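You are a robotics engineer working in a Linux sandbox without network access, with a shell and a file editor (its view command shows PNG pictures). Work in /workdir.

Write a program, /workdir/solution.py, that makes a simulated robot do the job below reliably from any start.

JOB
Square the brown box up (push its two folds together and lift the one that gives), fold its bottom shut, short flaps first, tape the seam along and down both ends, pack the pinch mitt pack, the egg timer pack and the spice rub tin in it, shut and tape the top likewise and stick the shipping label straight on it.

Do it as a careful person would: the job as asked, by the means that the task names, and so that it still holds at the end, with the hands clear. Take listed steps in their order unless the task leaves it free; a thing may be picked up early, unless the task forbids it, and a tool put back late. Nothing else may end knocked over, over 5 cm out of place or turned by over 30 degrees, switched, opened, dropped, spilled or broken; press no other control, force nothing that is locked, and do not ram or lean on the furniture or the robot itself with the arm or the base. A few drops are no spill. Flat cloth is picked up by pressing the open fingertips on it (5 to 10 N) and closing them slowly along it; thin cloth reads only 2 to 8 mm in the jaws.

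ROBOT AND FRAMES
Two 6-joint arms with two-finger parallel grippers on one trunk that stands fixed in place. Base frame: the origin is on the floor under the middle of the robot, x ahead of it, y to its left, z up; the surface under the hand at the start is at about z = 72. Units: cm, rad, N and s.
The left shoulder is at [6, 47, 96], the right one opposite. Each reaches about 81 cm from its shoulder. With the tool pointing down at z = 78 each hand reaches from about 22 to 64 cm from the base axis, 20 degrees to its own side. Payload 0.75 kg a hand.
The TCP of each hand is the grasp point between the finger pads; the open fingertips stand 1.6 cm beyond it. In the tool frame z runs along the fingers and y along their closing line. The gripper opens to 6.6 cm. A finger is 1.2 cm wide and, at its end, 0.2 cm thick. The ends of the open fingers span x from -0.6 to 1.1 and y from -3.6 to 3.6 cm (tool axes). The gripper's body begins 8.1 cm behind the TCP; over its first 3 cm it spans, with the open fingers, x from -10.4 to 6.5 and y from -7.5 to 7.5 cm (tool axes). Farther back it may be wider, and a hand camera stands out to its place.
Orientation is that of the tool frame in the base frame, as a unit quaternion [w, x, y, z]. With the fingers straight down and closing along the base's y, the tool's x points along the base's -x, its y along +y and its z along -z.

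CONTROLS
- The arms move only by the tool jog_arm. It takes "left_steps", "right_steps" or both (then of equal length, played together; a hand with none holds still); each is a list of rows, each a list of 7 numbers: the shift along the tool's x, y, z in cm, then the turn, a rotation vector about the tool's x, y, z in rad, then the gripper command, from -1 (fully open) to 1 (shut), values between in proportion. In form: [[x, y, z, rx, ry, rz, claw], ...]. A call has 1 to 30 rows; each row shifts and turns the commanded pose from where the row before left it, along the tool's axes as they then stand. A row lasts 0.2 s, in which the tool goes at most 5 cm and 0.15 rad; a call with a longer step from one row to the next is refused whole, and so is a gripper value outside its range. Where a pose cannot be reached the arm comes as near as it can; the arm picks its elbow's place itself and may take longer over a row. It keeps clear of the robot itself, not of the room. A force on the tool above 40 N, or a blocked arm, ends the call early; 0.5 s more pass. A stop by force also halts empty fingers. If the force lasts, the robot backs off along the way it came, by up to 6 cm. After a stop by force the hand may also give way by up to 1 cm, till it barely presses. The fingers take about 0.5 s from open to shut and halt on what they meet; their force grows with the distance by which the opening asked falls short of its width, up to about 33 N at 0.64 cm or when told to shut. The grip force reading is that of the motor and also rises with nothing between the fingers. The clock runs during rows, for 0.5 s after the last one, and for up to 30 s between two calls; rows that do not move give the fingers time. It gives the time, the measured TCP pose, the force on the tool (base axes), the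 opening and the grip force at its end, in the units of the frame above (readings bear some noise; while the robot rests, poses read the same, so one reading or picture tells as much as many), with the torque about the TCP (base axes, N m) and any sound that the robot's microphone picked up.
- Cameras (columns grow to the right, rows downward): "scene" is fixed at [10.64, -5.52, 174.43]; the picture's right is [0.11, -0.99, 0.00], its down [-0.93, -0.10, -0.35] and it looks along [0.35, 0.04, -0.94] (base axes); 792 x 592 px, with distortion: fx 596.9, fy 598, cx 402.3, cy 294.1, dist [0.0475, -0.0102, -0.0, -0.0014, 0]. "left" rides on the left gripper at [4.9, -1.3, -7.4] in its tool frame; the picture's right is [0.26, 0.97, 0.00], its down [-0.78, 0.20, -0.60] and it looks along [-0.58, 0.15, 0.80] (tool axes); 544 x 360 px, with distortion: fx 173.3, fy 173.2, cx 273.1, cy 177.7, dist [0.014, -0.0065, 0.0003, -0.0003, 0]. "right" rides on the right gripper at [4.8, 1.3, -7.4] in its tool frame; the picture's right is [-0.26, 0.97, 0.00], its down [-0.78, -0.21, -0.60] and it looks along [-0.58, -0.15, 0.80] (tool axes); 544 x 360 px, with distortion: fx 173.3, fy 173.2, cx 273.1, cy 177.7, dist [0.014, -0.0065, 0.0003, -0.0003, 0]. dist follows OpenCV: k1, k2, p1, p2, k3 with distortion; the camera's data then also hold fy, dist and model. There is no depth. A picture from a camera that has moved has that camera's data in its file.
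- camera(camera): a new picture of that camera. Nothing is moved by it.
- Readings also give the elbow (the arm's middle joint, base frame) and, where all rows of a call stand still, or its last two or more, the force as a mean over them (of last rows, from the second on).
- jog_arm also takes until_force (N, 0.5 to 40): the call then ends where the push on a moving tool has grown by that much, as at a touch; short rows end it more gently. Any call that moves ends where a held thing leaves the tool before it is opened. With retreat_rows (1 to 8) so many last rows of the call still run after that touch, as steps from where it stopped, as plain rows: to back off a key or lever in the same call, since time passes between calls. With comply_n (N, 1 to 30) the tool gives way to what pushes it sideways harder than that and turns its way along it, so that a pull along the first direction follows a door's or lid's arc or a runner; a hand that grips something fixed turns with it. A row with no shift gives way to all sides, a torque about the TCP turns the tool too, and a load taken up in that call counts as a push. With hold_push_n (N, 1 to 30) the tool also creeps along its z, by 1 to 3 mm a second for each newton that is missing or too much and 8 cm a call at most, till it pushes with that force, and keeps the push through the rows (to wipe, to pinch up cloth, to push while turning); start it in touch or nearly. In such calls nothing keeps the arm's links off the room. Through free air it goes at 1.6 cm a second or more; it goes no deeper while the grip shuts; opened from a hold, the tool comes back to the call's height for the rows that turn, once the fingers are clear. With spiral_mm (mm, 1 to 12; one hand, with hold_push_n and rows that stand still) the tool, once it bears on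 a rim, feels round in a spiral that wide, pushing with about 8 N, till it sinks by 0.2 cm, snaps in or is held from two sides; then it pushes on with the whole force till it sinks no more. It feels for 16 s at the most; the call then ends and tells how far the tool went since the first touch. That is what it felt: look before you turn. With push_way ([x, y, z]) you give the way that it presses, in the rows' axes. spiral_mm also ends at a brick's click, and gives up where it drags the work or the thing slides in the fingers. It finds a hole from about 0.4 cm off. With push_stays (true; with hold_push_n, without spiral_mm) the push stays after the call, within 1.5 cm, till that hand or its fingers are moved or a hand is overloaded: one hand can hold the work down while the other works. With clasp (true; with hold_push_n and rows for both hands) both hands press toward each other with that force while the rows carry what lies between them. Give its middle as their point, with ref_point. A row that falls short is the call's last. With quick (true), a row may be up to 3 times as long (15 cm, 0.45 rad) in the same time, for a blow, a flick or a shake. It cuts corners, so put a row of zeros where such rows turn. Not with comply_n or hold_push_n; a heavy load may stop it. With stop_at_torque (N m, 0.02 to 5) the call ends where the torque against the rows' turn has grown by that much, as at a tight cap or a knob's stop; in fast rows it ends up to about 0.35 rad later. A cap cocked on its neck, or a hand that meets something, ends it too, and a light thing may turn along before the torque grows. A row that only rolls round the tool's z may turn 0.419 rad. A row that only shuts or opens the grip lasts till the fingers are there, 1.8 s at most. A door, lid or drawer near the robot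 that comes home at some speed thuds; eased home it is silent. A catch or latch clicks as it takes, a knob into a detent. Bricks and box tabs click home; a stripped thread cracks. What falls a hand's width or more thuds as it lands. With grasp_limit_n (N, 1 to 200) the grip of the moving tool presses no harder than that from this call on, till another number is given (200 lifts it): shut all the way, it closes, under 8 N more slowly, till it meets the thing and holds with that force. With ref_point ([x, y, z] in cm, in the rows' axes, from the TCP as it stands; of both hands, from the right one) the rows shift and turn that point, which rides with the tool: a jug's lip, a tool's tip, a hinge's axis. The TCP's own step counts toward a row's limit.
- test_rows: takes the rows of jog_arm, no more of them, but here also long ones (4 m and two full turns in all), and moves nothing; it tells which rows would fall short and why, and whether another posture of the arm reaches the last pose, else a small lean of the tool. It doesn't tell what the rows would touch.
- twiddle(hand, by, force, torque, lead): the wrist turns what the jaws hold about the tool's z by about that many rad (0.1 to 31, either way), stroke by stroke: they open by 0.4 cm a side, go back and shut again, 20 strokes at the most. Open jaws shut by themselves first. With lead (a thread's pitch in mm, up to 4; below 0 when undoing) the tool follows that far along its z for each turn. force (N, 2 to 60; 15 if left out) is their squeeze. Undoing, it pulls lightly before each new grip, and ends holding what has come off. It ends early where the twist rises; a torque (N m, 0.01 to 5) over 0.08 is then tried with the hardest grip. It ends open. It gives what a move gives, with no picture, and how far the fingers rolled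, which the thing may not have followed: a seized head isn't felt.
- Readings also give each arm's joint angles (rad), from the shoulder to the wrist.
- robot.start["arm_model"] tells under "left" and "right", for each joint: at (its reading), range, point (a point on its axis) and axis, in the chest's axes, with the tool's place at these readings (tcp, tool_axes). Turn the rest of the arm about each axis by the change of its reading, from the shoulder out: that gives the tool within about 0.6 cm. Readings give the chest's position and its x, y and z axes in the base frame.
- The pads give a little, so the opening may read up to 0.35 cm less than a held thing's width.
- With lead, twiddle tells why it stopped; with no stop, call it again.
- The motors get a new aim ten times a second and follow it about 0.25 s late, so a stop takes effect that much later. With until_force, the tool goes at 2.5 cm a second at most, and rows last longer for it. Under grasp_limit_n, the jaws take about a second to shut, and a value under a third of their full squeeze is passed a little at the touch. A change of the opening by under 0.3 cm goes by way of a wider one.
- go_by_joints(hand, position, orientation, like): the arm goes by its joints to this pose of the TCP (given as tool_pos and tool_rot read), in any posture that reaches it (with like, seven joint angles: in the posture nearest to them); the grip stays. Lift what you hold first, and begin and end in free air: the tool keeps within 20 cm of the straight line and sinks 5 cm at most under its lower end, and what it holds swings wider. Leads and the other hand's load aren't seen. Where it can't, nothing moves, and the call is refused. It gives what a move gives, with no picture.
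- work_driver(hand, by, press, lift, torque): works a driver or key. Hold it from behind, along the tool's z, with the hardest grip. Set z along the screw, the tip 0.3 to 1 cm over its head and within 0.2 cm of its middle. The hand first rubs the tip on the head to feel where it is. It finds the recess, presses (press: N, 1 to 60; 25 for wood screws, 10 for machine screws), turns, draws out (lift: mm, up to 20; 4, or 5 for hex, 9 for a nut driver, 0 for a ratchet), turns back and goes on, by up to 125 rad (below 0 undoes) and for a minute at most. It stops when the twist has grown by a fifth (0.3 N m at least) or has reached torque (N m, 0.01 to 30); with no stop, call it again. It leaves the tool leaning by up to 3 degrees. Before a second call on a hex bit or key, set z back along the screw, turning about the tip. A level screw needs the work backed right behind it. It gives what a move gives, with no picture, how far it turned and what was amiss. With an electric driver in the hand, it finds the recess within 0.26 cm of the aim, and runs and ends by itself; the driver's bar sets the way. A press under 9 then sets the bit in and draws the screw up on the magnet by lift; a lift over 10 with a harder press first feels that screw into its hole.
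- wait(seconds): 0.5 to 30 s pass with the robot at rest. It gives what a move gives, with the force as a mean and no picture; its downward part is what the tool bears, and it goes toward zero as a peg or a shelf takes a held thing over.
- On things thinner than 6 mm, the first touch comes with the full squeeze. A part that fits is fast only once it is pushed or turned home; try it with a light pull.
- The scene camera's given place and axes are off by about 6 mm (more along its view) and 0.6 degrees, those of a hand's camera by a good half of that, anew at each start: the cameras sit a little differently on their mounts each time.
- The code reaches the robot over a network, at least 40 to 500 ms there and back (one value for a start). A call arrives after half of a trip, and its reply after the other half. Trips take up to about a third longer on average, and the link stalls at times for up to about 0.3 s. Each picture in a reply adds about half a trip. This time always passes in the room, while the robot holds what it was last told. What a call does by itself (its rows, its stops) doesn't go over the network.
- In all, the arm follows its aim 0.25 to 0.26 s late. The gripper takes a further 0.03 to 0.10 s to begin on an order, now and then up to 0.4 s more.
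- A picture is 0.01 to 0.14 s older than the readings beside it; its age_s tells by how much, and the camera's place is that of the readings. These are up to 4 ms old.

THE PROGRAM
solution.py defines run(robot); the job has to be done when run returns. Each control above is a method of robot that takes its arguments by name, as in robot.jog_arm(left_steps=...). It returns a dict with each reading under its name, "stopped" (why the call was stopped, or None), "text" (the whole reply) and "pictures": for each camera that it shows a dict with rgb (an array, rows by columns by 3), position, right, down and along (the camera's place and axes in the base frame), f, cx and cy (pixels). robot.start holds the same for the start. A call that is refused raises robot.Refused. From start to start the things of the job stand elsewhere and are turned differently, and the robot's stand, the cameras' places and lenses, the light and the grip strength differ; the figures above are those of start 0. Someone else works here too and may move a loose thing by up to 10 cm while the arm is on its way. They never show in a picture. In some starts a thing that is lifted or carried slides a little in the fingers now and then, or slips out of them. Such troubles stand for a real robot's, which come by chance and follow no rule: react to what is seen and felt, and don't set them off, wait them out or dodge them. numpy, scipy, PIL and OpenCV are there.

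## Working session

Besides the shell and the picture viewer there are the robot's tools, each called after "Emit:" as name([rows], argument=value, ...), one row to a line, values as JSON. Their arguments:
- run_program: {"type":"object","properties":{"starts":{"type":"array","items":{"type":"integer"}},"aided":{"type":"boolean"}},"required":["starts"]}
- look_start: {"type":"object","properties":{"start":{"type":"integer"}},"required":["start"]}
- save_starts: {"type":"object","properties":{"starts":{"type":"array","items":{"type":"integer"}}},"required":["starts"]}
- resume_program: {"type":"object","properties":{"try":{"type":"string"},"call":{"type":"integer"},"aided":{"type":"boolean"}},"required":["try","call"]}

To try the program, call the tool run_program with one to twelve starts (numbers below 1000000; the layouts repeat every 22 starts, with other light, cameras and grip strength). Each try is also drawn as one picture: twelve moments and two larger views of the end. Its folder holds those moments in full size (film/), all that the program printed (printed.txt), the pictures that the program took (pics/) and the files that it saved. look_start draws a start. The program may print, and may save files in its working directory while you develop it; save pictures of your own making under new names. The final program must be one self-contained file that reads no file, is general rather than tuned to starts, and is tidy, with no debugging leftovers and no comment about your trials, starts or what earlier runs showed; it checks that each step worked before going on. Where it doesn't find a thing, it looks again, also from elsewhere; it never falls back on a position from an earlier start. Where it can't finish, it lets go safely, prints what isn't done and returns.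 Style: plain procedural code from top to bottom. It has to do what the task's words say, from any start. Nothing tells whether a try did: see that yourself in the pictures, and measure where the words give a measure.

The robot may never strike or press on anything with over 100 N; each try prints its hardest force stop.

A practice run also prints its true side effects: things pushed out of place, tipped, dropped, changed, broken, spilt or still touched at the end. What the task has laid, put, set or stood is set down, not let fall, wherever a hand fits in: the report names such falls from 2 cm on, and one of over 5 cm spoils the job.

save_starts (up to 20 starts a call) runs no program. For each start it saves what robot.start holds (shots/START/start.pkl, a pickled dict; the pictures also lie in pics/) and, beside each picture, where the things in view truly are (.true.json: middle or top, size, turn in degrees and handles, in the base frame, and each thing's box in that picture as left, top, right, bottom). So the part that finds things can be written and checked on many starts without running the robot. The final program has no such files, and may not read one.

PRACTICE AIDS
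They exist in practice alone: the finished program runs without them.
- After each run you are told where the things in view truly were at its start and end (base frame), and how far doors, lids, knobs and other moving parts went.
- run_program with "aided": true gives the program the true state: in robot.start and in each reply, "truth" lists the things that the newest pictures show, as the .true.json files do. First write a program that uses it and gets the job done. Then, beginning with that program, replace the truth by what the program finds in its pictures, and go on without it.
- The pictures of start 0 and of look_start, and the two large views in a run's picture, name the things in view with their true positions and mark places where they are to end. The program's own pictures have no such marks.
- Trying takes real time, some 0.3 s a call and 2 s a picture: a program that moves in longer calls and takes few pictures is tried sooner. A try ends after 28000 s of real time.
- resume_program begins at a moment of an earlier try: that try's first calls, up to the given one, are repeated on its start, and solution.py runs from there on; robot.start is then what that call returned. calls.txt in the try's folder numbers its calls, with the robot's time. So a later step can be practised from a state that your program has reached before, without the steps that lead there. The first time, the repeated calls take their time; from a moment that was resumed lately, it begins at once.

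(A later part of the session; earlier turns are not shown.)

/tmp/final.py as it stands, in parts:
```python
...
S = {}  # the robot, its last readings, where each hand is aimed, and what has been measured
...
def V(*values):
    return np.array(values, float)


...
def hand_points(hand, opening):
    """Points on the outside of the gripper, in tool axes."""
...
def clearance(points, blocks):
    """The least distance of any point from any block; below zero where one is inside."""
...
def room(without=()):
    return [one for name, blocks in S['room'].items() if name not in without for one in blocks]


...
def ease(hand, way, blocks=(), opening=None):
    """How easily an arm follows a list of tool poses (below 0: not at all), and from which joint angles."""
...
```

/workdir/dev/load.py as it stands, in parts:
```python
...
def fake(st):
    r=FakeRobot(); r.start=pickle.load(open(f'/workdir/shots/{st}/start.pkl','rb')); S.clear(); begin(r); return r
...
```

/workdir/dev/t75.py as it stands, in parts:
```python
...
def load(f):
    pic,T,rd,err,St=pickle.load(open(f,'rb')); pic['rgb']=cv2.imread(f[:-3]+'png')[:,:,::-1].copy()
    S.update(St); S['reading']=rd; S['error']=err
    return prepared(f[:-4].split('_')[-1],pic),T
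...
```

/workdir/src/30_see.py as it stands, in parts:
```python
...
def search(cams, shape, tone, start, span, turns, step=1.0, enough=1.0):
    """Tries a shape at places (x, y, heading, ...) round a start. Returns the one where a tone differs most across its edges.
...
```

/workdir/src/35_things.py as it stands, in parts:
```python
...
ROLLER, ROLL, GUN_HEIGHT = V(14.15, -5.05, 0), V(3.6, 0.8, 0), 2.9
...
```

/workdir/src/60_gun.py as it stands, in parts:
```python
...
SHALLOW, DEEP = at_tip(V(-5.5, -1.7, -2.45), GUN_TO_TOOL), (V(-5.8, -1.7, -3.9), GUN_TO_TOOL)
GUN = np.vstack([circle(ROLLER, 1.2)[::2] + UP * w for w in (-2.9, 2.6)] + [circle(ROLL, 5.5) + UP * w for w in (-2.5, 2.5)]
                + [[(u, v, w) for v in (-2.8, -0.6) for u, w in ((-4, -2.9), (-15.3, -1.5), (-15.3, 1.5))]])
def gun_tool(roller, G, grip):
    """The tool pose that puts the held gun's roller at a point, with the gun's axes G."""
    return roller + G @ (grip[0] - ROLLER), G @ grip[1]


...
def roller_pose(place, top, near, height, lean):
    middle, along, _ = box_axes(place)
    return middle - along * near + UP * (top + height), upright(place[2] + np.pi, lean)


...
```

Emit:
run_program(starts=[90,103], aided=true)

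```text
start 90: the program ran to its end; ended at 1420 s after 587 calls; force stops 0; side effects: parcel gun is still touched; picture: runs/099_start90/film.png
truly, at the start (base frame, cm): brown box middle [42.2, -13.0, 72.2], turned -94.0 degrees; pinch mitt pack middle [35.6, 18.2, 74.4], turned -26.0 degrees; brown box inside top [37.7, -12.7, 80.3], turned -94.0 degrees; egg timer pack middle [39.0, 26.6, 74.2], turned -22.0 degrees; spice rub tin middle [42.5, 35.1, 74.4], turned -22.0 degrees; shipping label middle [63.3, 14.7, 79.5], turned -59.0 degrees; prize tray middle [39.0, 26.6, 72.4], turned -22.0 degrees; brown box left bottom flap middle [33.7, -8.4, 72.8], turned to 0.0 degrees (shut 90.0, open 0.0); brown box front bottom flap middle [33.1, -12.3, 72.2], turned to 0.0 degrees (shut 90.0, open 0.0); brown box left wall middle [42.4, -9.0, 72.8], turned to 2.0 degrees (shut 90.0, open 0.0); brown box back bottom flap middle [32.0, -28.3, 73.1], turned to 0.0 degrees (shut 90.0, open 0.0); brown box left top flap middle [51.2, -9.5, 72.8], turned to 0.0 degrees (shut 90.0, open 0.0); brown box back wall middle [41.1, -28.9, 73.1], turned to 178.0 degrees (shut 90.0, open 0.0); brown box front top flap middle [51.3, -13.6, 72.2], turned to 0.0 degrees (shut 90.0, open 0.0); label feeder middle [65.6, 16.1, 75.7], turned -59.0 degrees; brown box right bottom flap middle [32.1, -32.3, 72.5], turned to -0.0 degrees (shut 90.0, open 0.0)
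truly, at the end (base frame, cm): brown box middle [40.6, -27.3, 85.1], turned 1.0 degrees; pinch mitt pack middle [35.6, 18.2, 74.4], turned -26.0 degrees; brown box inside top [40.5, -19.2, 89.6], turned 1.0 degrees; egg timer pack middle [39.0, 26.6, 74.2], turned -22.0 degrees; spice rub tin middle [42.5, 35.1, 74.4], turned -22.0 degrees; shipping label middle [63.3, 14.7, 79.5], turned -59.0 degrees; red tape gun middle [34.9, -29.9, 108.8], turned 28.0 degrees; brown box front bottom flap middle [40.5, -23.3, 90.2], turned to 90.2 degrees (shut 90.0, open 0.0); brown box left bottom flap middle [32.4, -19.2, 89.8], turned to 90.0 degrees (shut 90.0, open 0.0); brown box left wall middle [28.4, -19.3, 85.1], turned to 89.6 degrees (shut 90.0, open 0.0); brown box back bottom flap middle [40.6, -15.0, 90.2], turned to 90.3 degrees (shut 90.0, open 0.0); brown box right bottom flap middle [48.7, -19.0, 89.8], turned to 90.0 degrees (shut 90.0, open 0.0); brown box front top flap middle [40.6, -27.2, 76.0], turned to 1.4 degrees (shut 90.0, open 0.0); brown box left top flap middle [28.4, -19.3, 76.4], turned to 0.0 degrees (shut 90.0, open 0.0); brown box back wall middle [40.5, -11.0, 85.1], turned to 90.4 degrees (shut 90.0, open 0.0); prize tray middle [39.0, 26.6, 72.4], turned -22.0 degrees
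truly, parts that move: brown box left bottom flap turns from 90 (shut) to 0 (open) degrees: 0 at the start, 0 to 136.4 on the way, 90 at the end; brown box front bottom flap turns from 90 (shut) to 0 (open) degrees: 0 at the start, 0 to 90.3 on the way, 90.2 at the end; brown box left wall turns from 90 (shut) to 0 (open) degrees: 2 at the start, 2 to 135 on the way, 89.6 at the end; brown box back bottom flap turns from 90 (shut) to 0 (open) degrees: 0 at the start, -8.8 to 90.3 on the way, 90.3 at the end; brown box left top flap turns from 90 (shut) to 0 (open) degrees: 0 at the start, 0 to 0 on the way, 0 at the end; brown box back wall turns from 90 (shut) to 0 (open) degrees: 178 at the start, 45 to 178 on the way, 90.4 at the end; brown box front top flap turns from 90 (shut) to 0 (open) degrees: 0 at the start, -0.7 to 5.3 on the way, 1.4 at the end; brown box right bottom flap turns from 90 (shut) to 0 (open) degrees: -0 at the start, -0 to 135.9 on the way, 90 at the end
The box is packed, taped and labelled.

start 103: the program ran to its end; ended at 1494 s after 620 calls; force stops 0; side effects: parcel gun is still touched; picture: runs/099_start103/film.png
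truly, at the start (base frame, cm): brown box middle [41.3, -18.5, 72.2], turned -90.0 degrees; pinch mitt pack middle [50.5, 24.0, 74.4], turned 109.0 degrees; brown box inside top [36.8, -18.5, 80.3], turned -90.0 degrees; egg timer pack middle [42.2, 20.5, 74.2], turned 113.0 degrees; spice rub tin middle [33.7, 16.9, 74.4], turned 113.0 degrees; shipping label middle [64.7, 11.0, 79.5], turned -90.0 degrees; brown box left wall middle [41.3, -14.5, 72.8], turned to 2.0 degrees (shut 90.0, open 0.0); brown box left bottom flap middle [32.6, -14.5, 72.8], turned to 0.0 degrees (shut 90.0, open 0.0); brown box front bottom flap middle [32.2, -18.5, 72.2], turned to 0.0 degrees (shut 90.0, open 0.0); brown box left top flap middle [50.0, -14.5, 72.8], turned to 0.0 degrees (shut 90.0, open 0.0); brown box front top flap middle [50.4, -18.5, 72.2], turned to 0.0 degrees (shut 90.0, open 0.0); brown box back wall middle [41.3, -34.5, 73.1], turned to 178.0 degrees (shut 90.0, open 0.0); brown box back bottom flap middle [32.2, -34.5, 73.1], turned to 0.0 degrees (shut 90.0, open 0.0); brown box back top flap middle [50.4, -34.5, 73.1], turned to 0.0 degrees (shut 90.0, open 0.0); box leaflet middle [75.3, -21.0, 85.3], turned -90.0 degrees; red tape gun middle [43.3, -55.0, 74.9], turned 0.0 degrees
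truly, at the end (base frame, cm): brown box middle [41.2, -26.3, 85.1], turned 2.0 degrees; pinch mitt pack middle [50.5, 24.0, 74.4], turned 109.0 degrees; brown box inside top [41.0, -18.1, 89.6], turned 2.0 degrees; egg timer pack middle [42.2, 20.5, 74.2], turned 113.0 degrees; spice rub tin middle [33.7, 16.9, 74.4], turned 113.0 degrees; shipping label middle [64.7, 11.0, 79.5], turned -90.0 degrees; red tape gun middle [35.7, -29.9, 108.6], turned 24.0 degrees; brown box front bottom flap middle [41.1, -22.2, 90.2], turned to 90.3 degrees (shut 90.0, open 0.0); brown box left bottom flap middle [32.9, -18.4, 89.8], turned to 90.0 degrees (shut 90.0, open 0.0); brown box left wall middle [28.8, -18.5, 85.1], turned to 89.9 degrees (shut 90.0, open 0.0); brown box back bottom flap middle [40.8, -14.0, 90.2], turned to 90.3 degrees (shut 90.0, open 0.0); brown box right bottom flap middle [49.1, -17.8, 89.8], turned to 90.0 degrees (shut 90.0, open 0.0); brown box front top flap middle [41.2, -26.2, 76.0], turned to 1.6 degrees (shut 90.0, open 0.0); brown box left top flap middle [28.8, -18.5, 76.4], turned to 0.0 degrees (shut 90.0, open 0.0); brown box back wall middle [40.7, -9.9, 85.1], turned to 90.1 degrees (shut 90.0, open 0.0); brown box right wall middle [53.1, -17.7, 85.1], turned to 89.9 degrees (shut 90.0, open 0.0)
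truly, parts that move: brown box left wall turns from 90 (shut) to 0 (open) degrees: 2 at the start, 2 to 135 on the way, 89.9 at the end; brown box left bottom flap turns from 90 (shut) to 0 (open) degrees: 0 at the start, 0 to 136.4 on the way, 90 at the end; brown box front bottom flap turns from 90 (shut) to 0 (open) degrees: 0 at the start, 0 to 90.3 on the way, 90.3 at the end; brown box left top flap turns from 90 (shut) to 0 (open) degrees: 0 at the start, 0 to 0 on the way, 0 at the end; brown box front top flap turns from 90 (shut) to 0 (open) degrees: 0 at the start, -0.5 to 3.2 on the way, 1.6 at the end; brown box back wall turns from 90 (shut) to 0 (open) degrees: 178 at the start, 45 to 178 on the way, 90.1 at the end; brown box back bottom flap turns from 90 (shut) to 0 (open) degrees: 0 at the start, -5.6 to 90.3 on the way, 90.3 at the end; brown box back top flap turns from 90 (shut) to 0 (open) degrees: 0 at the start, -0.4 to 4.1 on the way, 0.9 at the end
The box is packed, taped and labelled.
```

```bash
cd /workdir; python3 - <<'EOF'
import re
for s in (90,103):
    t=open(f'runs/099_start{s}/log.txt').read()
    for blk in t.split('TRIAL')[1:]:
        head=blk.split('\n')[0]
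        if 'stretch seam' not in blk: print(s, head, 'no seam', re.findall('failed.*',blk)); continue
        part=blk.split('stretch seam')[1].split('# taped')[0]
        out=[];pend='';Ts=[]
        for l in part.split('\n')[1:]:
            m=re.search(r'^\[.*roller a (\S+) z (\S+) y (\S+) F \[(.*?)\] T (\S+) (\S+)',l)
            if m:
                if l.startswith('[13.6'): Ts.append((float(m[5]),float(m[6]),float(m[3])))
                if pend: out.append('%s@%.1f'%(pend,-float(m[2])))
                pend=''
            elif 'heard' in l: pend=''.join(x[0].upper() for x in re.findall(r'\brip|snap',l))
        print(s, head, ' '.join(out), '| T %.1f..%.1f gap %.2f y %.1f'%(min(x[0] for x in Ts[:-1]),max(x[0] for x in Ts),Ts[-2][1],Ts[-2][2]) if Ts else '', re.findall('LEAN hand \S+',blk), re.findall('failed.*',blk))
EOF
```

```text
90  {'lean': 40} R@0.9 R@2.1 S@2.5 RS@2.9 | T 0.7..1.2 gap 1.34 y 1.1 ['LEAN hand 42.4'] []
90  {'lean': 44} R@0.9 R@1.6 S@2.8 | T 0.9..1.1 gap 1.35 y 0.1 ['LEAN hand 45.3'] []
90  {'lean': 47} R@1.5 R@3.2 S@5.8 | T 0.9..1.1 gap 1.35 y -0.0 ['LEAN hand 49.2'] []
90  {'first': -0.5, 'more': 1.0} R@-0.3 R@0.5 S@1.4 RS@2.5 | T 1.1..1.4 gap 1.58 y 0.2 ['LEAN hand 49.9'] []
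90  {'more': 1.5} R@1.5 R@1.8 R@3.6 S@5.7 | T 1.1..1.3 gap 1.48 y -0.3 ['LEAN hand 50.1'] []
90  {'lean': 56} R@1.0 R@1.8 R@3.9 S@5.4 | T 0.9..1.1 gap 1.33 y -0.4 ['LEAN hand 57.0'] []
90  {'lean': 56, 'F': 4.5} R@1.1 R@1.8 R@3.4 S@5.0 | T 0.9..1.1 gap 1.27 y -0.2 ['LEAN hand 55.4'] []
90  {'F': 4.5} no seam ['failed the left hand has no way to do the next step']
103  {'lean': 40} R@0.9 SRS@1.8 RS@2.0 | T 0.7..1.2 gap 1.29 y 1.7 ['LEAN hand 42.5'] []
103  {'lean': 44} R@1.1 S@2.0 | T 0.7..1.1 gap 1.45 y 0.0 ['LEAN hand 46.1'] []
103  {'lean': 47} R@0.8 S@2.0 | T 0.8..1.2 gap 1.46 y -0.1 ['LEAN hand 48.3'] []
103  {'first': -0.5, 'more': 1.0} R@-0.5 SRS@1.3 | T 0.8..1.1 gap 1.70 y -0.2 ['LEAN hand 51.3'] []
103  {'more': 1.5} R@0.8 R@0.9 S@1.3 | T 0.9..1.1 gap 1.77 y 0.1 ['LEAN hand 51.2'] []
103  {'lean': 56} R@0.9 R@1.0 R@4.4 S@5.2 | T 0.9..1.0 gap 1.44 y -0.2 ['LEAN hand 56.4'] []
103  {'lean': 56, 'F': 4.5} R@-1.2 | T -1.1..-0.1 gap 1.65 y 0.0 ['LEAN hand 66.2'] []
103  {'F': 4.5} no seam ['failed the left hand has no way to do the next step']<stdin>:16: SyntaxWarning: invalid escape sequence '\S'
```

```bash
cd /workdir; python3 - <<'EOF'
t=open('runs/099_start103/log.txt').read()
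for k in (6,7):
    blk=t.split('TRIAL')[k]
    print('\n'.join(l[:130] for l in blk.split('\n') if 'gun slip' in l or l.startswith('box')))
    L=blk.split('\n'); i=[j for j,l in enumerate(L) if 'stretch seam' in l][0]
    print('\n'.join(l[:130] for l in L[i-2:i+14]))
    print('-----')
EOF
cat > dev/t99.py <<'EOF'
import sys; sys.path.insert(0,'/workdir/dev')
exec(open('/workdir/dev/load.py').read())
fake(0)
S['room']={k:v for k,v in S['room'].items() if k in ('table','bench')}
for top in (10.62, 18.42):
  for x in (39.0, 40.5, 41.5):
    for y in (-14,-18):
      out=[]
      for lean, depth in ((50,-5.5),(54,-5.5),(56,-5.5),(56,-5.0),(58,-5.5),(58,-5),(60,-5)):
        place=V(x,y,np.radians(2))
        stops = ((11.5, 1.2, 30), (13.6, depth, lean))
        poses=[roller_pose(place, top, *s) for s in stops]
        blocks=room(['table'])
        sc,q=ease('right',[gun_tool(*o,DEEP) for o in poses],blocks,1.5)
        p,R=gun_tool(*poses[1],DEEP)
        gp=np.vstack([r+(GUN-ROLLER)@G.T for r,G in poses])
        out.append('%d/%.1f: e%.2f h%.1f g%.1f t%.1f'%(lean,depth,sc,clearance(hand_points('right',1.5)@R.T+p,blocks),clearance(gp,blocks),gp[:,2].min()-72))
      if top<11 or x==40.5: print(top,x,y,' | '.join(out))
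EOF
python3 dev/t99.py
```

```text
box [ 39.98 -16.04   0.04]
   gun slip [0.99 0.97 0.37] [0.97 0.4  0.19] 0.56 ERR [-0.05 -0.66 -0.92]
   call 527 ['heard: rip, rip']
[11.3  1.2 30.   0.5 -7. ] [527] roller a 13.30 z -0.45 y -0.17 F [ 9.  6. -5.] T 0.22 1.2 [ 0.   -0.36]
     stretch seam
[14.  -0.3 56. ] [528] roller a 14.02 z -0.49 y 0.31 F [ 2. -0.  4.] T 0.33 1.2 [ 0.   -0.36]
[14.4 -1.5 56. ] [529] roller a 14.43 z -1.62 y 0.21 F [1. 0. 4.] T 0.32 1.2 [ 0.   -0.36]
   call 530 ['heard: rip']
[13.6 -1.5 56.  -6.2] [530] roller a 12.88 z -0.95 y 0.11 F [-9. -9. -3.] T 0.96 1.3 [ 0.   -0.36]
     missing 1.7
   call 531 ['heard: rip']
[13.6 -1.5 56.  -6.2] [531] roller a 12.38 z -1.04 y 0.09 F [-10.  -8.  -1.] T 0.95 1.44 [-0.67 -0.36]
     missing 1.9
[13.6 -1.5 56.  -6.2] [532] roller a 12.34 z -1.02 y 0.13 F [-9. -7. -0.] T 0.91 1.45 [-0.67 -0.36]
[13.6 -2.  56.  -6.2 -1. ] [533] roller a 12.37 z -1.86 y -0.07 F [-4.  1.  4.] T 0.87 1.44 [-0.67 -0.36]
[13.6 -2.5 56.  -6.2 -1. ] [534] roller a 12.37 z -2.32 y -0.14 F [-2.  1.  6.] T 0.89 1.43 [-0.67 -0.36]
[13.6 -3.  56.  -6.2 -1. ] [535] roller a 12.36 z -2.83 y -0.18 F [-3.  0.  4.] T 0.86 1.43 [-0.67 -0.36]
# near [536] t1305 bbf:90 btf:1 bw:90 fbf:90 lbf:90 ltf:0 lw:90 rbf:90 | ([41.2, -24.8, 85.1], 2.0, 90)
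-----
box [ 40.05 -16.93   0.04]
   gun slip [-0.2   1.59  0.16] [ 0.47  3.49 -0.5 ] 0.61 ERR [-0.98 -0.84 -0.81]
   call 581 ['heard: rip, rip']
[11.3  1.2 30.   0.5 -7. ] [581] roller a 11.25 z 1.66 y -0.11 F [8. 3. 4.] T -0.41 1.19 [0.  0.6]
     stretch seam
[14.  -0.3 56. ] [582] roller a 13.28 z 1.25 y 0.23 F [-1.  0.  5.] T -0.04 1.19 [0.  0.6]
[14.4 -1.5 56. ] [583] roller a 13.42 z 1.08 y 0.65 F [-1.  0.  9.] T -0.59 1.19 [0.  0.6]
[13.6 -1.5 56.  -4.5] [584] roller a 11.28 z 1.23 y -0.20 F [-4. -6. -3.] T -0.07 1.19 [0.  0.6]
     missing 0.3
[13.6 -1.5 56.  -4.5] [585] roller a 11.27 z 1.23 y -0.17 F [-3. -4. -3.] T -0.06 1.19 [0.  0.6]
   call 586 ['heard: rip']
[13.6 -2.  56.  -4.5 -1. ] [586] roller a 11.00 z 1.20 y -0.08 F [1. 2. 7.] T -0.60 1.19 [0.  0.6]
[13.6 -2.5 56.  -4.5 -1. ] [587] roller a 10.81 z 1.15 y -0.09 F [1. 2. 9.] T -0.71 1.19 [0.  0.6]
[13.6 -3.  56.  -4.5 -1. ] [588] roller a 10.59 z 0.99 y -0.07 F [1. 2. 8.] T -0.90 1.23 [0.  0.6]
# near [589] t1428 bbf:90 btf:1 bw:90 fbf:90 lbf:90 ltf:0 lw:90 rbf:90 | ([41.2, -25.5, 85.1], 2.0, 90)
LEAN hand 66.2 {'centre': [20.5, -18.5, 101.7], 'yaw': -3.0, 'tilt': 90}
[13.6 -3.5 56.  -4.5 -1. ] [590] roller a 10.56 z 0.68 y 0.10 F [-0.  1. 10.] T -0.94 1.26 [0.  0.6]
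[13.6 -4.  56.  -4.5 -1. ] [591] roller a 10.51 z 0.20 y 0.06 F [0. 3. 9.] T -0.98 1.36 [0.  0.6]
-----
10.62 39.0 -14 50/-5.5: e0.27 h0.6 g-0.1 t3.9 | 54/-5.5: e0.03 h0.2 g-0.6 t3.9 | 56/-5.5: e-0.09 h-0.1 g-0.8 t3.9 | 56/-5.0: e0.16 h0.4 g-0.3 t4.4 | 58/-5.5: e-0.24 h-0.4 g-1.1 t3.9 | 58/-5.0: e0.01 h0.1 g-0.6 t4.4 | 60/-5.0: e-0.30 h-0.5 g-0.9 t4.4
10.62 39.0 -18 50/-5.5: e0.27 h0.6 g-0.1 t3.9 | 54/-5.5: e0.04 h0.2 g-0.6 t3.9 | 56/-5.5: e-0.09 h-0.1 g-0.8 t3.9 | 56/-5.0: e0.16 h0.4 g-0.3 t4.4 | 58/-5.5: e-0.24 h-0.4 g-1.1 t3.9 | 58/-5.0: e0.01 h0.1 g-0.6 t4.4 | 60/-5.0: e-0.30 h-0.5 g-0.9 t4.4
10.62 40.5 -14 50/-5.5: e0.59 h1.3 g0.7 t3.9 | 54/-5.5: e0.28 h0.7 g0.1 t3.9 | 56/-5.5: e0.06 h0.2 g-0.2 t3.9 | 56/-5.0: e0.24 h0.6 g0.1 t4.4 | 58/-5.5: e-0.24 h-0.4 g-0.5 t3.9 | 58/-5.0: e0.01 h0.1 g-0.1 t4.4 | 60/-5.0: e-0.30 h-0.5 g-0.3 t4.4
10.62 40.5 -18 50/-5.5: e0.60 h1.3 g0.7 t3.9 | 54/-5.5: e0.28 h0.7 g0.1 t3.9 | 56/-5.5: e0.06 h0.2 g-0.2 t3.9 | 56/-5.0: e0.25 h0.6 g0.1 t4.4 | 58/-5.5: e-0.24 h-0.4 g-0.5 t3.9 | 58/-5.0: e0.01 h0.1 g-0.1 t4.4 | 60/-5.0: e-0.30 h-0.5 g-0.3 t4.4
10.62 41.5 -14 50/-5.5: e0.93 h2.0 g0.8 t3.9 | 54/-5.5: e0.36 h0.8 g0.1 t3.9 | 56/-5.5: e0.06 h0.2 g-0.2 t3.9 | 56/-5.0: e0.31 h0.7 g0.3 t4.4 | 58/-5.5: e-0.24 h-0.4 g-0.4 t3.9 | 58/-5.0: e0.01 h0.1 g0.0 t4.4 | 60/-5.0: e-0.30 h-0.5 g-0.3 t4.4
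10.62 41.5 -18 50/-5.5: e0.87 h2.0 g0.8 t3.9 | 54/-5.5: e0.36 h0.8 g0.1 t3.9 | 56/-5.5: e0.06 h0.2 g-0.2 t3.9 | 56/-5.0: e0.31 h0.7 g0.3 t4.4 | 58/-5.5: e-0.24 h-0.4 g-0.4 t3.9 | 58/-5.0: e0.01 h0.1 g0.0 t4.4 | 60/-5.0: e-0.29 h-0.5 g-0.3 t4.4
18.42 40.5 -14 50/-5.5: e0.96 h8.5 g6.3 t11.7 | 54/-5.5: e0.95 h8.0 g6.3 t11.7 | 56/-5.5: e0.95 h7.7 g6.3 t11.7 | 56/-5.0: e0.95 h8.2 g6.4 t12.2 | 58/-5.5: e0.95 h7.4 g6.3 t11.7 | 58/-5.0: e0.95 h7.9 g6.4 t12.2 | 60/-5.0: e0.95 h7.3 g6.4 t12.2
18.42 40.5 -18 50/-5.5: e0.80 h8.5 g6.3 t11.7 | 54/-5.5: e0.66 h8.0 g6.3 t11.7 | 56/-5.5: e0.60 h7.7 g6.3 t11.7 | 56/-5.0: e0.62 h8.2 g6.4 t12.2 | 58/-5.5: e0.54 h7.4 g6.3 t11.7 | 58/-5.0: e0.56 h7.9 g6.4 t12.2 | 60/-5.0: e0.50 h7.3 g6.4 t12.2
```

```bash
cd /workdir; wc -l src/*; cat src/60_gun.py
```

```text
   154 src/10_geo.py
   250 src/20_move.py
   162 src/25_plan.py
   318 src/30_see.py
   181 src/35_things.py
    77 src/37_boxsee.py
    83 src/40_flat.py
    60 src/45_survey.py
   249 src/50_square.py
   301 src/55_box.py
   331 src/60_gun.py
   161 src/65_pack.py
   115 src/70_label.py
    83 src/90_run.py
  2525 total


# ---------------------------------------------------------------- the tape gun
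# A grip is the tool's pose in the gun's axes.

GUN_TO_TOOL = frame(-UP, V(0, 1, 0))
SHALLOW, DEEP = at_tip(V(-5.5, -1.7, -2.45), GUN_TO_TOOL), (V(-5.8, -1.7, -3.9), GUN_TO_TOOL)
GUN = np.vstack([circle(ROLLER, 1.2)[::2] + UP * w for w in (-2.9, 2.6)] + [circle(ROLL, 5.5) + UP * w for w in (-2.5, 2.5)]
                + [[(u, v, w) for v in (-2.8, -0.6) for u, w in ((-4, -2.9), (-15.3, -1.5), (-15.3, 1.5))]])


def gun_tool(roller, G, grip):
    """The tool pose that puts the held gun's roller at a point, with the gun's axes G."""
    return roller + G @ (grip[0] - ROLLER), G @ grip[1]


def carry_gun(grip):
    S['gun grip'] = grip
    S['held']['right'] = (GUN - grip[0]) @ grip[1]
    S['weight']['right'] = (V(3, -0.5, 0) - grip[0]) @ grip[1], UP * 4.0


def upright(heading, lean):
    """The gun's axes when it stands on its roller and leans toward a level heading (rad), the way it is drawn."""
    way = rz(heading)[:, 0]
    u, w = -UP * cosd(lean) - way * sind(lean), np.cross(UP, way)
    return np.column_stack([u, np.cross(w, u), w])


def roll_over(place, grip):
    """Tool poses that come down to the lying gun, roll it up with its head resting on the table, and lift it upright.

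    Also returns the joint angles to begin from.
    """
    G0, foot = standing(place)
    p = foot + G0 @ ((grip[0] + V(0, 0.2, 0)) * V(1, 1, 0))
    solid = np.vstack([GUN - grip[0], (hand_points('right', 1.5) + V(0, 0, 0.45)) @ grip[1].T])

    def way(swing):
        tools = []
        for angle in range(0, 91, 10):
            heading = place[2] + np.radians(swing) * angle / 90
            G = rz(heading) @ turn((1, 0, 0), angle) @ turn((0, 0, 1), -np.interp(angle, (45, 90), (0, 20)))
            tools.append((p - UP * (solid @ G.T)[:, 2].min() - G0[:, 1] * 3 * angle / 90, G @ grip[1]))
        lifted = tools[-1][0] + UP * 17 + G0[:, 0] * 6, upright(heading + np.pi, 20) @ grip[1]
        return from_above(tools[0], 7) + tools[1:] + [lifted, shifted(lifted, V(-2, 8, 8))]

    swing, q = choose('right', way, (0, -12, -24, -36, -48), ['gun', 'table'], 1.5)
    return way(swing), q


def take_gun():
    """Grips the gun's handle where it lies and rolls it upright."""
    def above(place):
        note_gun(place)
        return roll_over(place, SHALLOW)[1], 5.0

    seen = look_for('tape gun', 'right', find_gun, S['gun'], 12, distance=24)
    place = hover_over('tape gun', 'right', above, find_gun, seen)
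    if not S['goes'] and np.hypot(*(place - S['gun place'])[:2]) > 4:
        S['gun place'] = place
    way = roll_over(place, SHALLOW)[0][1:]
    move(right=shifted(way[0], UP * 3), step=1.5)
    settle('right')
    check_unmoved('tape gun', gun_shape, RED, place, ['right'], -1)
    move(right=way[0], step=1)
    settle('right')
    set_grip('right', 0)
    show('gun', ['right'])
    check_grip('right', 'tape gun', 1.2, 2.8)
    del S['room']['gun']
    move(right=way[1:-2], step=1, twist=0.08)
    carry_gun(SHALLOW)
    S['put back']['right'] = lay_gun
    move(right=way[-2:], step=1.5, twist=0.1)
    check_grip('right', 'tape gun', 1.2, 2.8)


def deepen_grip():
    """The left hand holds the gun while the right takes it deeper in its fingers, where it cannot twist."""
    G, roller = upright(np.pi, 10), V(36, -10, 99)
    travel('right', gun_tool(roller, G, S['gun grip']))
    settle('right')
    grasp = roller + G @ (V(-12.1, -1.7, 0) - ROLLER), frame(G[:, 2], -G[:, 1])
    shallow, deep = gun_tool(roller, G, SHALLOW), gun_tool(roller, G, DEEP)
    travel('left', shifted(grasp, -G[:, 2] * 8), 5.0)
    settle('left')
    state('before handover', 'left')
    check_grip('right', 'tape gun', 1.2, 2.8)
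    move(left=grasp, step=1.2)
    set_grip('left', 0)
    show('both')
    check_grip('left', 'tape gun', 1.2, 2.8)
    del S['weight']['right']
    set_grip('right', 3.6)
    move(right=[shifted(shallow, -G[:, 0] * 0.7), shifted(deep, -G[:, 0] * 0.3), deep], step=0.5, rest=2, until_force=40)
    show('in')
    went_in = np.linalg.norm(pose('right')[0] - deep[0]) < 0.9
    if not went_in:
        move(right=shallow, step=0.5, until_force=40)
    set_grip('right', 0)
    carry_gun(DEEP if went_in else SHALLOW)
    set_grip('left', 5)
    move(left=shifted(grasp, -G[:, 2] * 12), step=2)
    show('deep')
    check_grip('right', 'tape gun', 0.7, 2.4 * went_in)


def lay_gun():
    """Lays the gun down on its side where it belongs."""
    way = roll_over(S['gun place'], S['gun grip'])[0][:0:-1]
    travel('right', ease('right', way)[1])
    move(right=[way[1], shifted(way[2], UP * 3)], step=1.5, twist=0.1)
    touch('right', -UP * 2.5, 22, 0.5)
    heights = np.linspace(aim('right')[0][2] - way[2][0][2] - 0.2, 0.3, len(way) - 4)
    note('   gun down', heights[0])
    move(right=[shifted(tool, UP * height) for tool, height in zip(way[3:-1], heights)] + way[-1:], step=1, twist=0.08)
    show('laid', ['right'])
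    forget_load('right')
    set_grip('right', 2.6)
    set_grip('right', 5)
    move(right=shifted(way[-1], UP * 9), step=1.5)
    note_gun(S['gun place'])
    note_gun(look_for('tape gun', 'right', find_gun, S['gun'], 12, distance=24))


# ---------------------------------------------------------------- taping
# A stop of the roller is how much nearer than the box's middle it is, how far above the top, and the gun's lean.

def roller_pose(place, top, near, height, lean):
    middle, along, _ = box_axes(place)
    return middle - along * near + UP * (top + height), upright(place[2] + np.pi, lean)


def taping_ease(place, top):
    """How easily the right arm draws the gun over a box at this place, and from which joint angles."""
    stops = ((-4, 9, 15), (-15.5, 4, 17), (-15.7, -4.8, 17), (-12.3, 1.6, 17), (11.5, 1.2, 30), (13.6, -5.5, 50), (17, -5, 30), (18, 5, 20))
    poses, blocks = [roller_pose(place, top, *stop) for stop in stops], room(['box', 'gun', 'table'])
    score, q = ease('right', [gun_tool(*one, DEEP) for one in poses], blocks, 1.5)
    return min(score, 0.4 + clearance(np.vstack([roller + (GUN - ROLLER) @ G.T for roller, G in poses]), blocks) / 3), q


def taping_place(rim):
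    def ease_at(place):
        return min(fold_ease(place, rim, False), taping_ease(place, rim)[0] + 0.3)

    return best_place(V(39.5, -14, np.radians(3)), (38.5, 39.5, 40.5), np.arange(-20, -10, 1.5), (0, 3, 6), ease_at)


def pinning_ways(place, top):
    """Two ways for the open left hand: down astride the near part of the seam, and from there over to the left flap."""
    middle, along, across = box_axes(place)

    def ways(style):
        first, second, dip = style

        def tool(near, left, height, angle, lean=50):
            back = -along * cosd(angle) + across * sind(angle)
            return at_tip(middle - along * near + across * left + UP * (top + height), frame(leaning(-back, lean), np.cross(back, UP)))

        return ([tool(6, 0, height, first) for height in (8, 2.5, 0)],
                [tool(6, 0, 4, first), tool(6, 9, 4, first, dip), tool(3, 11, 4, 60, dip), tool(0, 5.8, 3, second), tool(0, 5.8, 0, second)])

    styles = [(first, second, dip) for dip in (30, 50) for second in (90, 100, 80) for first in (25, 18, 33)]
    style, q = choose('left', lambda style: sum(ways(style), []), styles, ['box'], 6.6)
    return (q, *ways(style))


def press_down(hand, tool, newtons):
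    """Presses the fingertips down with a force, on a surface that is about where this pose has them."""
    for _ in range(2):
        move(**{hand: pressing(hand, tool, tool[0] + tool[1][:, 2] * 1.6, -UP * newtons)}, step=0.5, rest=2)
        lower = tool[0][2] - pose(hand)[0][2]
        note('     press', hand, round(-lower, 2), force(hand).round())
        if lower < 0.25:
            return
        tool = shifted(tool, -UP * min(lower, 1))


def line_gun_up(top):
    """Holds the gun over the seam, and measures with the left camera how it sits in the hand."""
    travel('right', taping_ease(S['box'], top)[1])
    settle('right')
    p, R = pose('right')

    def placed(slip):
        G = R @ DEEP[1].T @ rot(slip[3:])
        return G, p - G @ (DEEP[0] - slip[[0, 2, 1]])

    def shape(slip):
        stand = placed(slip)
        return joined(outline([(TAPE_ROLL, *stand), (TAPE_END, *stand)]), outline([(HANDLE, *stand)], [(TAPE_ROLL, *stand)]))

    G, middle = placed(np.zeros(6))
    cams = [watch('left', middle + G @ V(6, -2, 0), 19, np.degrees(S['box'][2]) + heading, (15, 30, 0)) for heading in (175, 150)]
    slip, match = refined(cams, shape, lambda cam: np.maximum(ORANGE(cam), RED(cam)), np.zeros(6), (1, 1, 0.3, 0.02, 0.08, 0.02), 1.5)
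    G, middle = placed(slip)
    note('   gun slip', slip[:3], np.degrees(slip[3:]), round(match, 2), 'ERR', 'red tape gun' in H['truth'] and (middle - H['truth']['red tape gun']['centre']) @ G)
    if match < 0.35:
        raise Trouble('the tape gun does not sit in the hand as it should')
    carry_gun(((p - middle) @ G, G.T @ R))


def draw_tape(place, top):
    """Draws the tape up the far end, along the seam and down the near end, and cuts it there."""
    middle, along, across = box_axes(place)
    off = np.zeros(2)  # how much nearer and higher than expected the roller meets the box
    start = -4.1 if S['stance'] == 'upright' else -4.8  # on the upright box, just above the end of the bottom's tape

    def roller_at(near, height, lean, toward=0.0, upward=0.0):
        point, G = roller_pose(place, top, near + off[0], height + off[1], lean)
        return pressing('right', gun_tool(point, G, S['gun grip']), point, -along * toward + UP * upward)

    def roller():
        p, R = pose('right')
        return p + R @ S['gun grip'][1].T @ (ROLLER - S['gun grip'][0])

    def nearness():
        return (middle - roller()) @ along

    def twist():
        return V(*S['reading']['right_wrist_torque']) @ across

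    def draw(*stops, step=0.5, rest=1):
        """Returns how far above the top the roller has got."""
        move(right=[roller_at(*stop) for stop in stops], step=step, twist=0.06, rest=rest)
        note(str(V(*stops[-1])), '[%d] roller a %.2f z %.2f y %.2f' % (H['n'], (middle - roller()) @ along, roller()[2] - TABLE - top, (roller() - middle) @ across), 'F', force('right').round(), 'T %.2f' % twist(), gap('right'), off)
        return roller()[2] - TABLE - top - off[1]

    def press_on_wall(*stop):
        """The twist on the wrist tells how hard the roller presses; where it pries the fingers apart, that has to do."""
        free, shut, lever, inward = twist(), gap('right'), (pose('right')[0] - roller())[2] / 100, np.sign(stop[3])
        for _ in range(4):
            draw(stop, rest=3)
            missing = (stop[3] + (twist() - free) / lever) * inward
            note('     missing %.1f' % missing)
            if missing < 1.2 or gap('right') > shut + 0.11:
                return
            if (nearness() - stop[0]) * inward > 2.2:
                break
            off[0] += inward * missing / 2.6
        raise Trouble('the box slides away from the tape gun')

    draw((-13, 8, 17), (-15.5, 4, 17), (-15.7, 1, 17), step=2)
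    q, astride, aside = pinning_ways(place, top)
    travel('left', q, 6.6)
    check_box_unmoved()
    settle('left')
    move(left=astride[1], step=0.7)
    press_down('left', astride[2], 20)
    draw((-15.7, start, 17), step=1)
    settle('right')
    S['heard'] = ''
    press_on_wall(-13.6, start, 17, 6.2)
    late = np.clip(nearness() + 12.9, 0, 1.5)
    lag = -0.8 - draw((-13.6, -0.8, 17, 6.2, 2))
    note('     stretch far end')
    if 'rip' not in S['heard']:
        raise Trouble('no tape came off the roll on the far end')
    corner = [(-13.4, 0.2 + lag, 17, 5, 2), (-12.9, 1.0 + lag, 17, 3.5, 2), (-12.3, 1.6 + lag, 17, 1.5, 2), (-11.5, 1.6 + lag, 17, 0.5)]
    for off[:] in late + V(0, 0.6, 1.2):
        draw(*corner)
        height, corner = draw((-11.5, 1.2, 17, 0.5, -10), rest=2), corner[-2:]
        if nearness() > -11.95 + late:
            break
    else:
        raise Trouble('the tape gun does not get round the far edge')
    off[1] += np.clip(height - 1.2, -1.5, 1.2)
    draw((-11.5, 1.2, 17, 0.5, -10), (-2, 1.2, 17, 0.5, -10))
    off[0] = 0
    move(left=aside[:-1], grips={'left': 3.0}, step=2)
    settle('left')
    press_down('left', aside[-1], 21)
    off[1] += np.clip(draw((7, 1.2, 23, 0.5, -10)) - 1.2, -0.6, 0.6)
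    draw((10.5, 1.2, 25, 0.5, -10), (11.3, 1.2, 30, 0.5, -7))
    note('     stretch seam')
    draw((12.8, 0.9, 40, 0, -3), (14, -0.3, 50), rest=0)
    while draw((14.4, -1.5, 50), rest=2) > -0.7:
        off[0] += 0.7
        if off[0] > 3:
            raise Trouble('the tape gun does not get round the near edge')
    press_on_wall(13.6, -1.5, 50, -6.2)
    draw((13.6, -5.5, 50, -6.2, -1))
    note('     stretch near end')
    draw((13.6, -5.5, 34, -3))
    draw((17, -5, 30), (18, 5, 20), step=1)
    move(left=shifted(aim('left'), across * 8 + UP * 10), step=2)


def tape_contrast(cam, top):
    """How well the tape stands out from the card beside it, at points down the near wall and along the seam."""
    place = refined([cam], box_shape(S['stance']), CARD, S['box'], (0.3, 0.3, 0.02, 0.02, 0.01, 0.01, 0.01, 0.01))[0]
    middle, along, across = box_axes(place)
    stretches = [(-along * LONG - UP * down, -along) for down in np.arange(1.2, 4.9, 0.3)]
    line, normals = np.swapaxes(stretches + [(along * out, UP) for out in range(-11, 12)], 0, 1)
    line = line + middle + UP * top
    pixels = project(cam, line[:, None] + across * V(-1.1, -0.7, 0.7, 1.1, -4.4, -3.8, 3.8, 4.4)[:, None])
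    colour = np.log(sample(cam['soft'], pixels) + 8)
    seen = (sample(cam['free'], pixels).min(1) > 0.5) & (((cam['position'] - line) * normals).sum(1) > 3)
    differs = np.linalg.norm(colour[:, :4].mean(1) - colour[:, 4:].mean(1), axis=1) * seen
    note('   tape', H['n'], (place - S['box'])[:3], *[' '.join('%d' % (100 * x) for x in part[::2]) + ' |' for part in np.split(differs, [13])])
    return differs


def seam_is_taped(top):
    """Tells whether the flaps stay shut and the tape shows along the seam and down the near end."""
    if find_box(*[(box_numbers(S['box'], 90, long), S['stance']) for long in (90, 50)]):
        return False
    middle, along, _ = box_axes(S['box'])
    shows = 0
    for near, distance, heading, rise in ((LONG, 11, 195, 48), (2, 16, 200, 70), (LONG, 11, 230, 45), (0, 16, 260, 55)):
        cam = watch('right', middle - along * near + UP * top, distance, np.degrees(S['box'][2]) + heading, (rise, rise + 10), [-1])
        shows = np.maximum(shows, tape_contrast(cam, top))
        if shows.min() > 0.16:
            return True
    return False


def tape_seam():
    top = RIMS[S['stance']] + 0.12
    if S['goes'] and seam_is_taped(top):
        return
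    bring_box(taping_place(RIMS[S['stance']]), 2.5, 6)
    take_gun()
    deepen_grip()
    line_gun_up(top)
    draw_tape(S['box'][:3], top)
    th('taped')
    lay_gun()
    if not seam_is_taped(top):
        raise Trouble('the tape has not stuck all the way')
```

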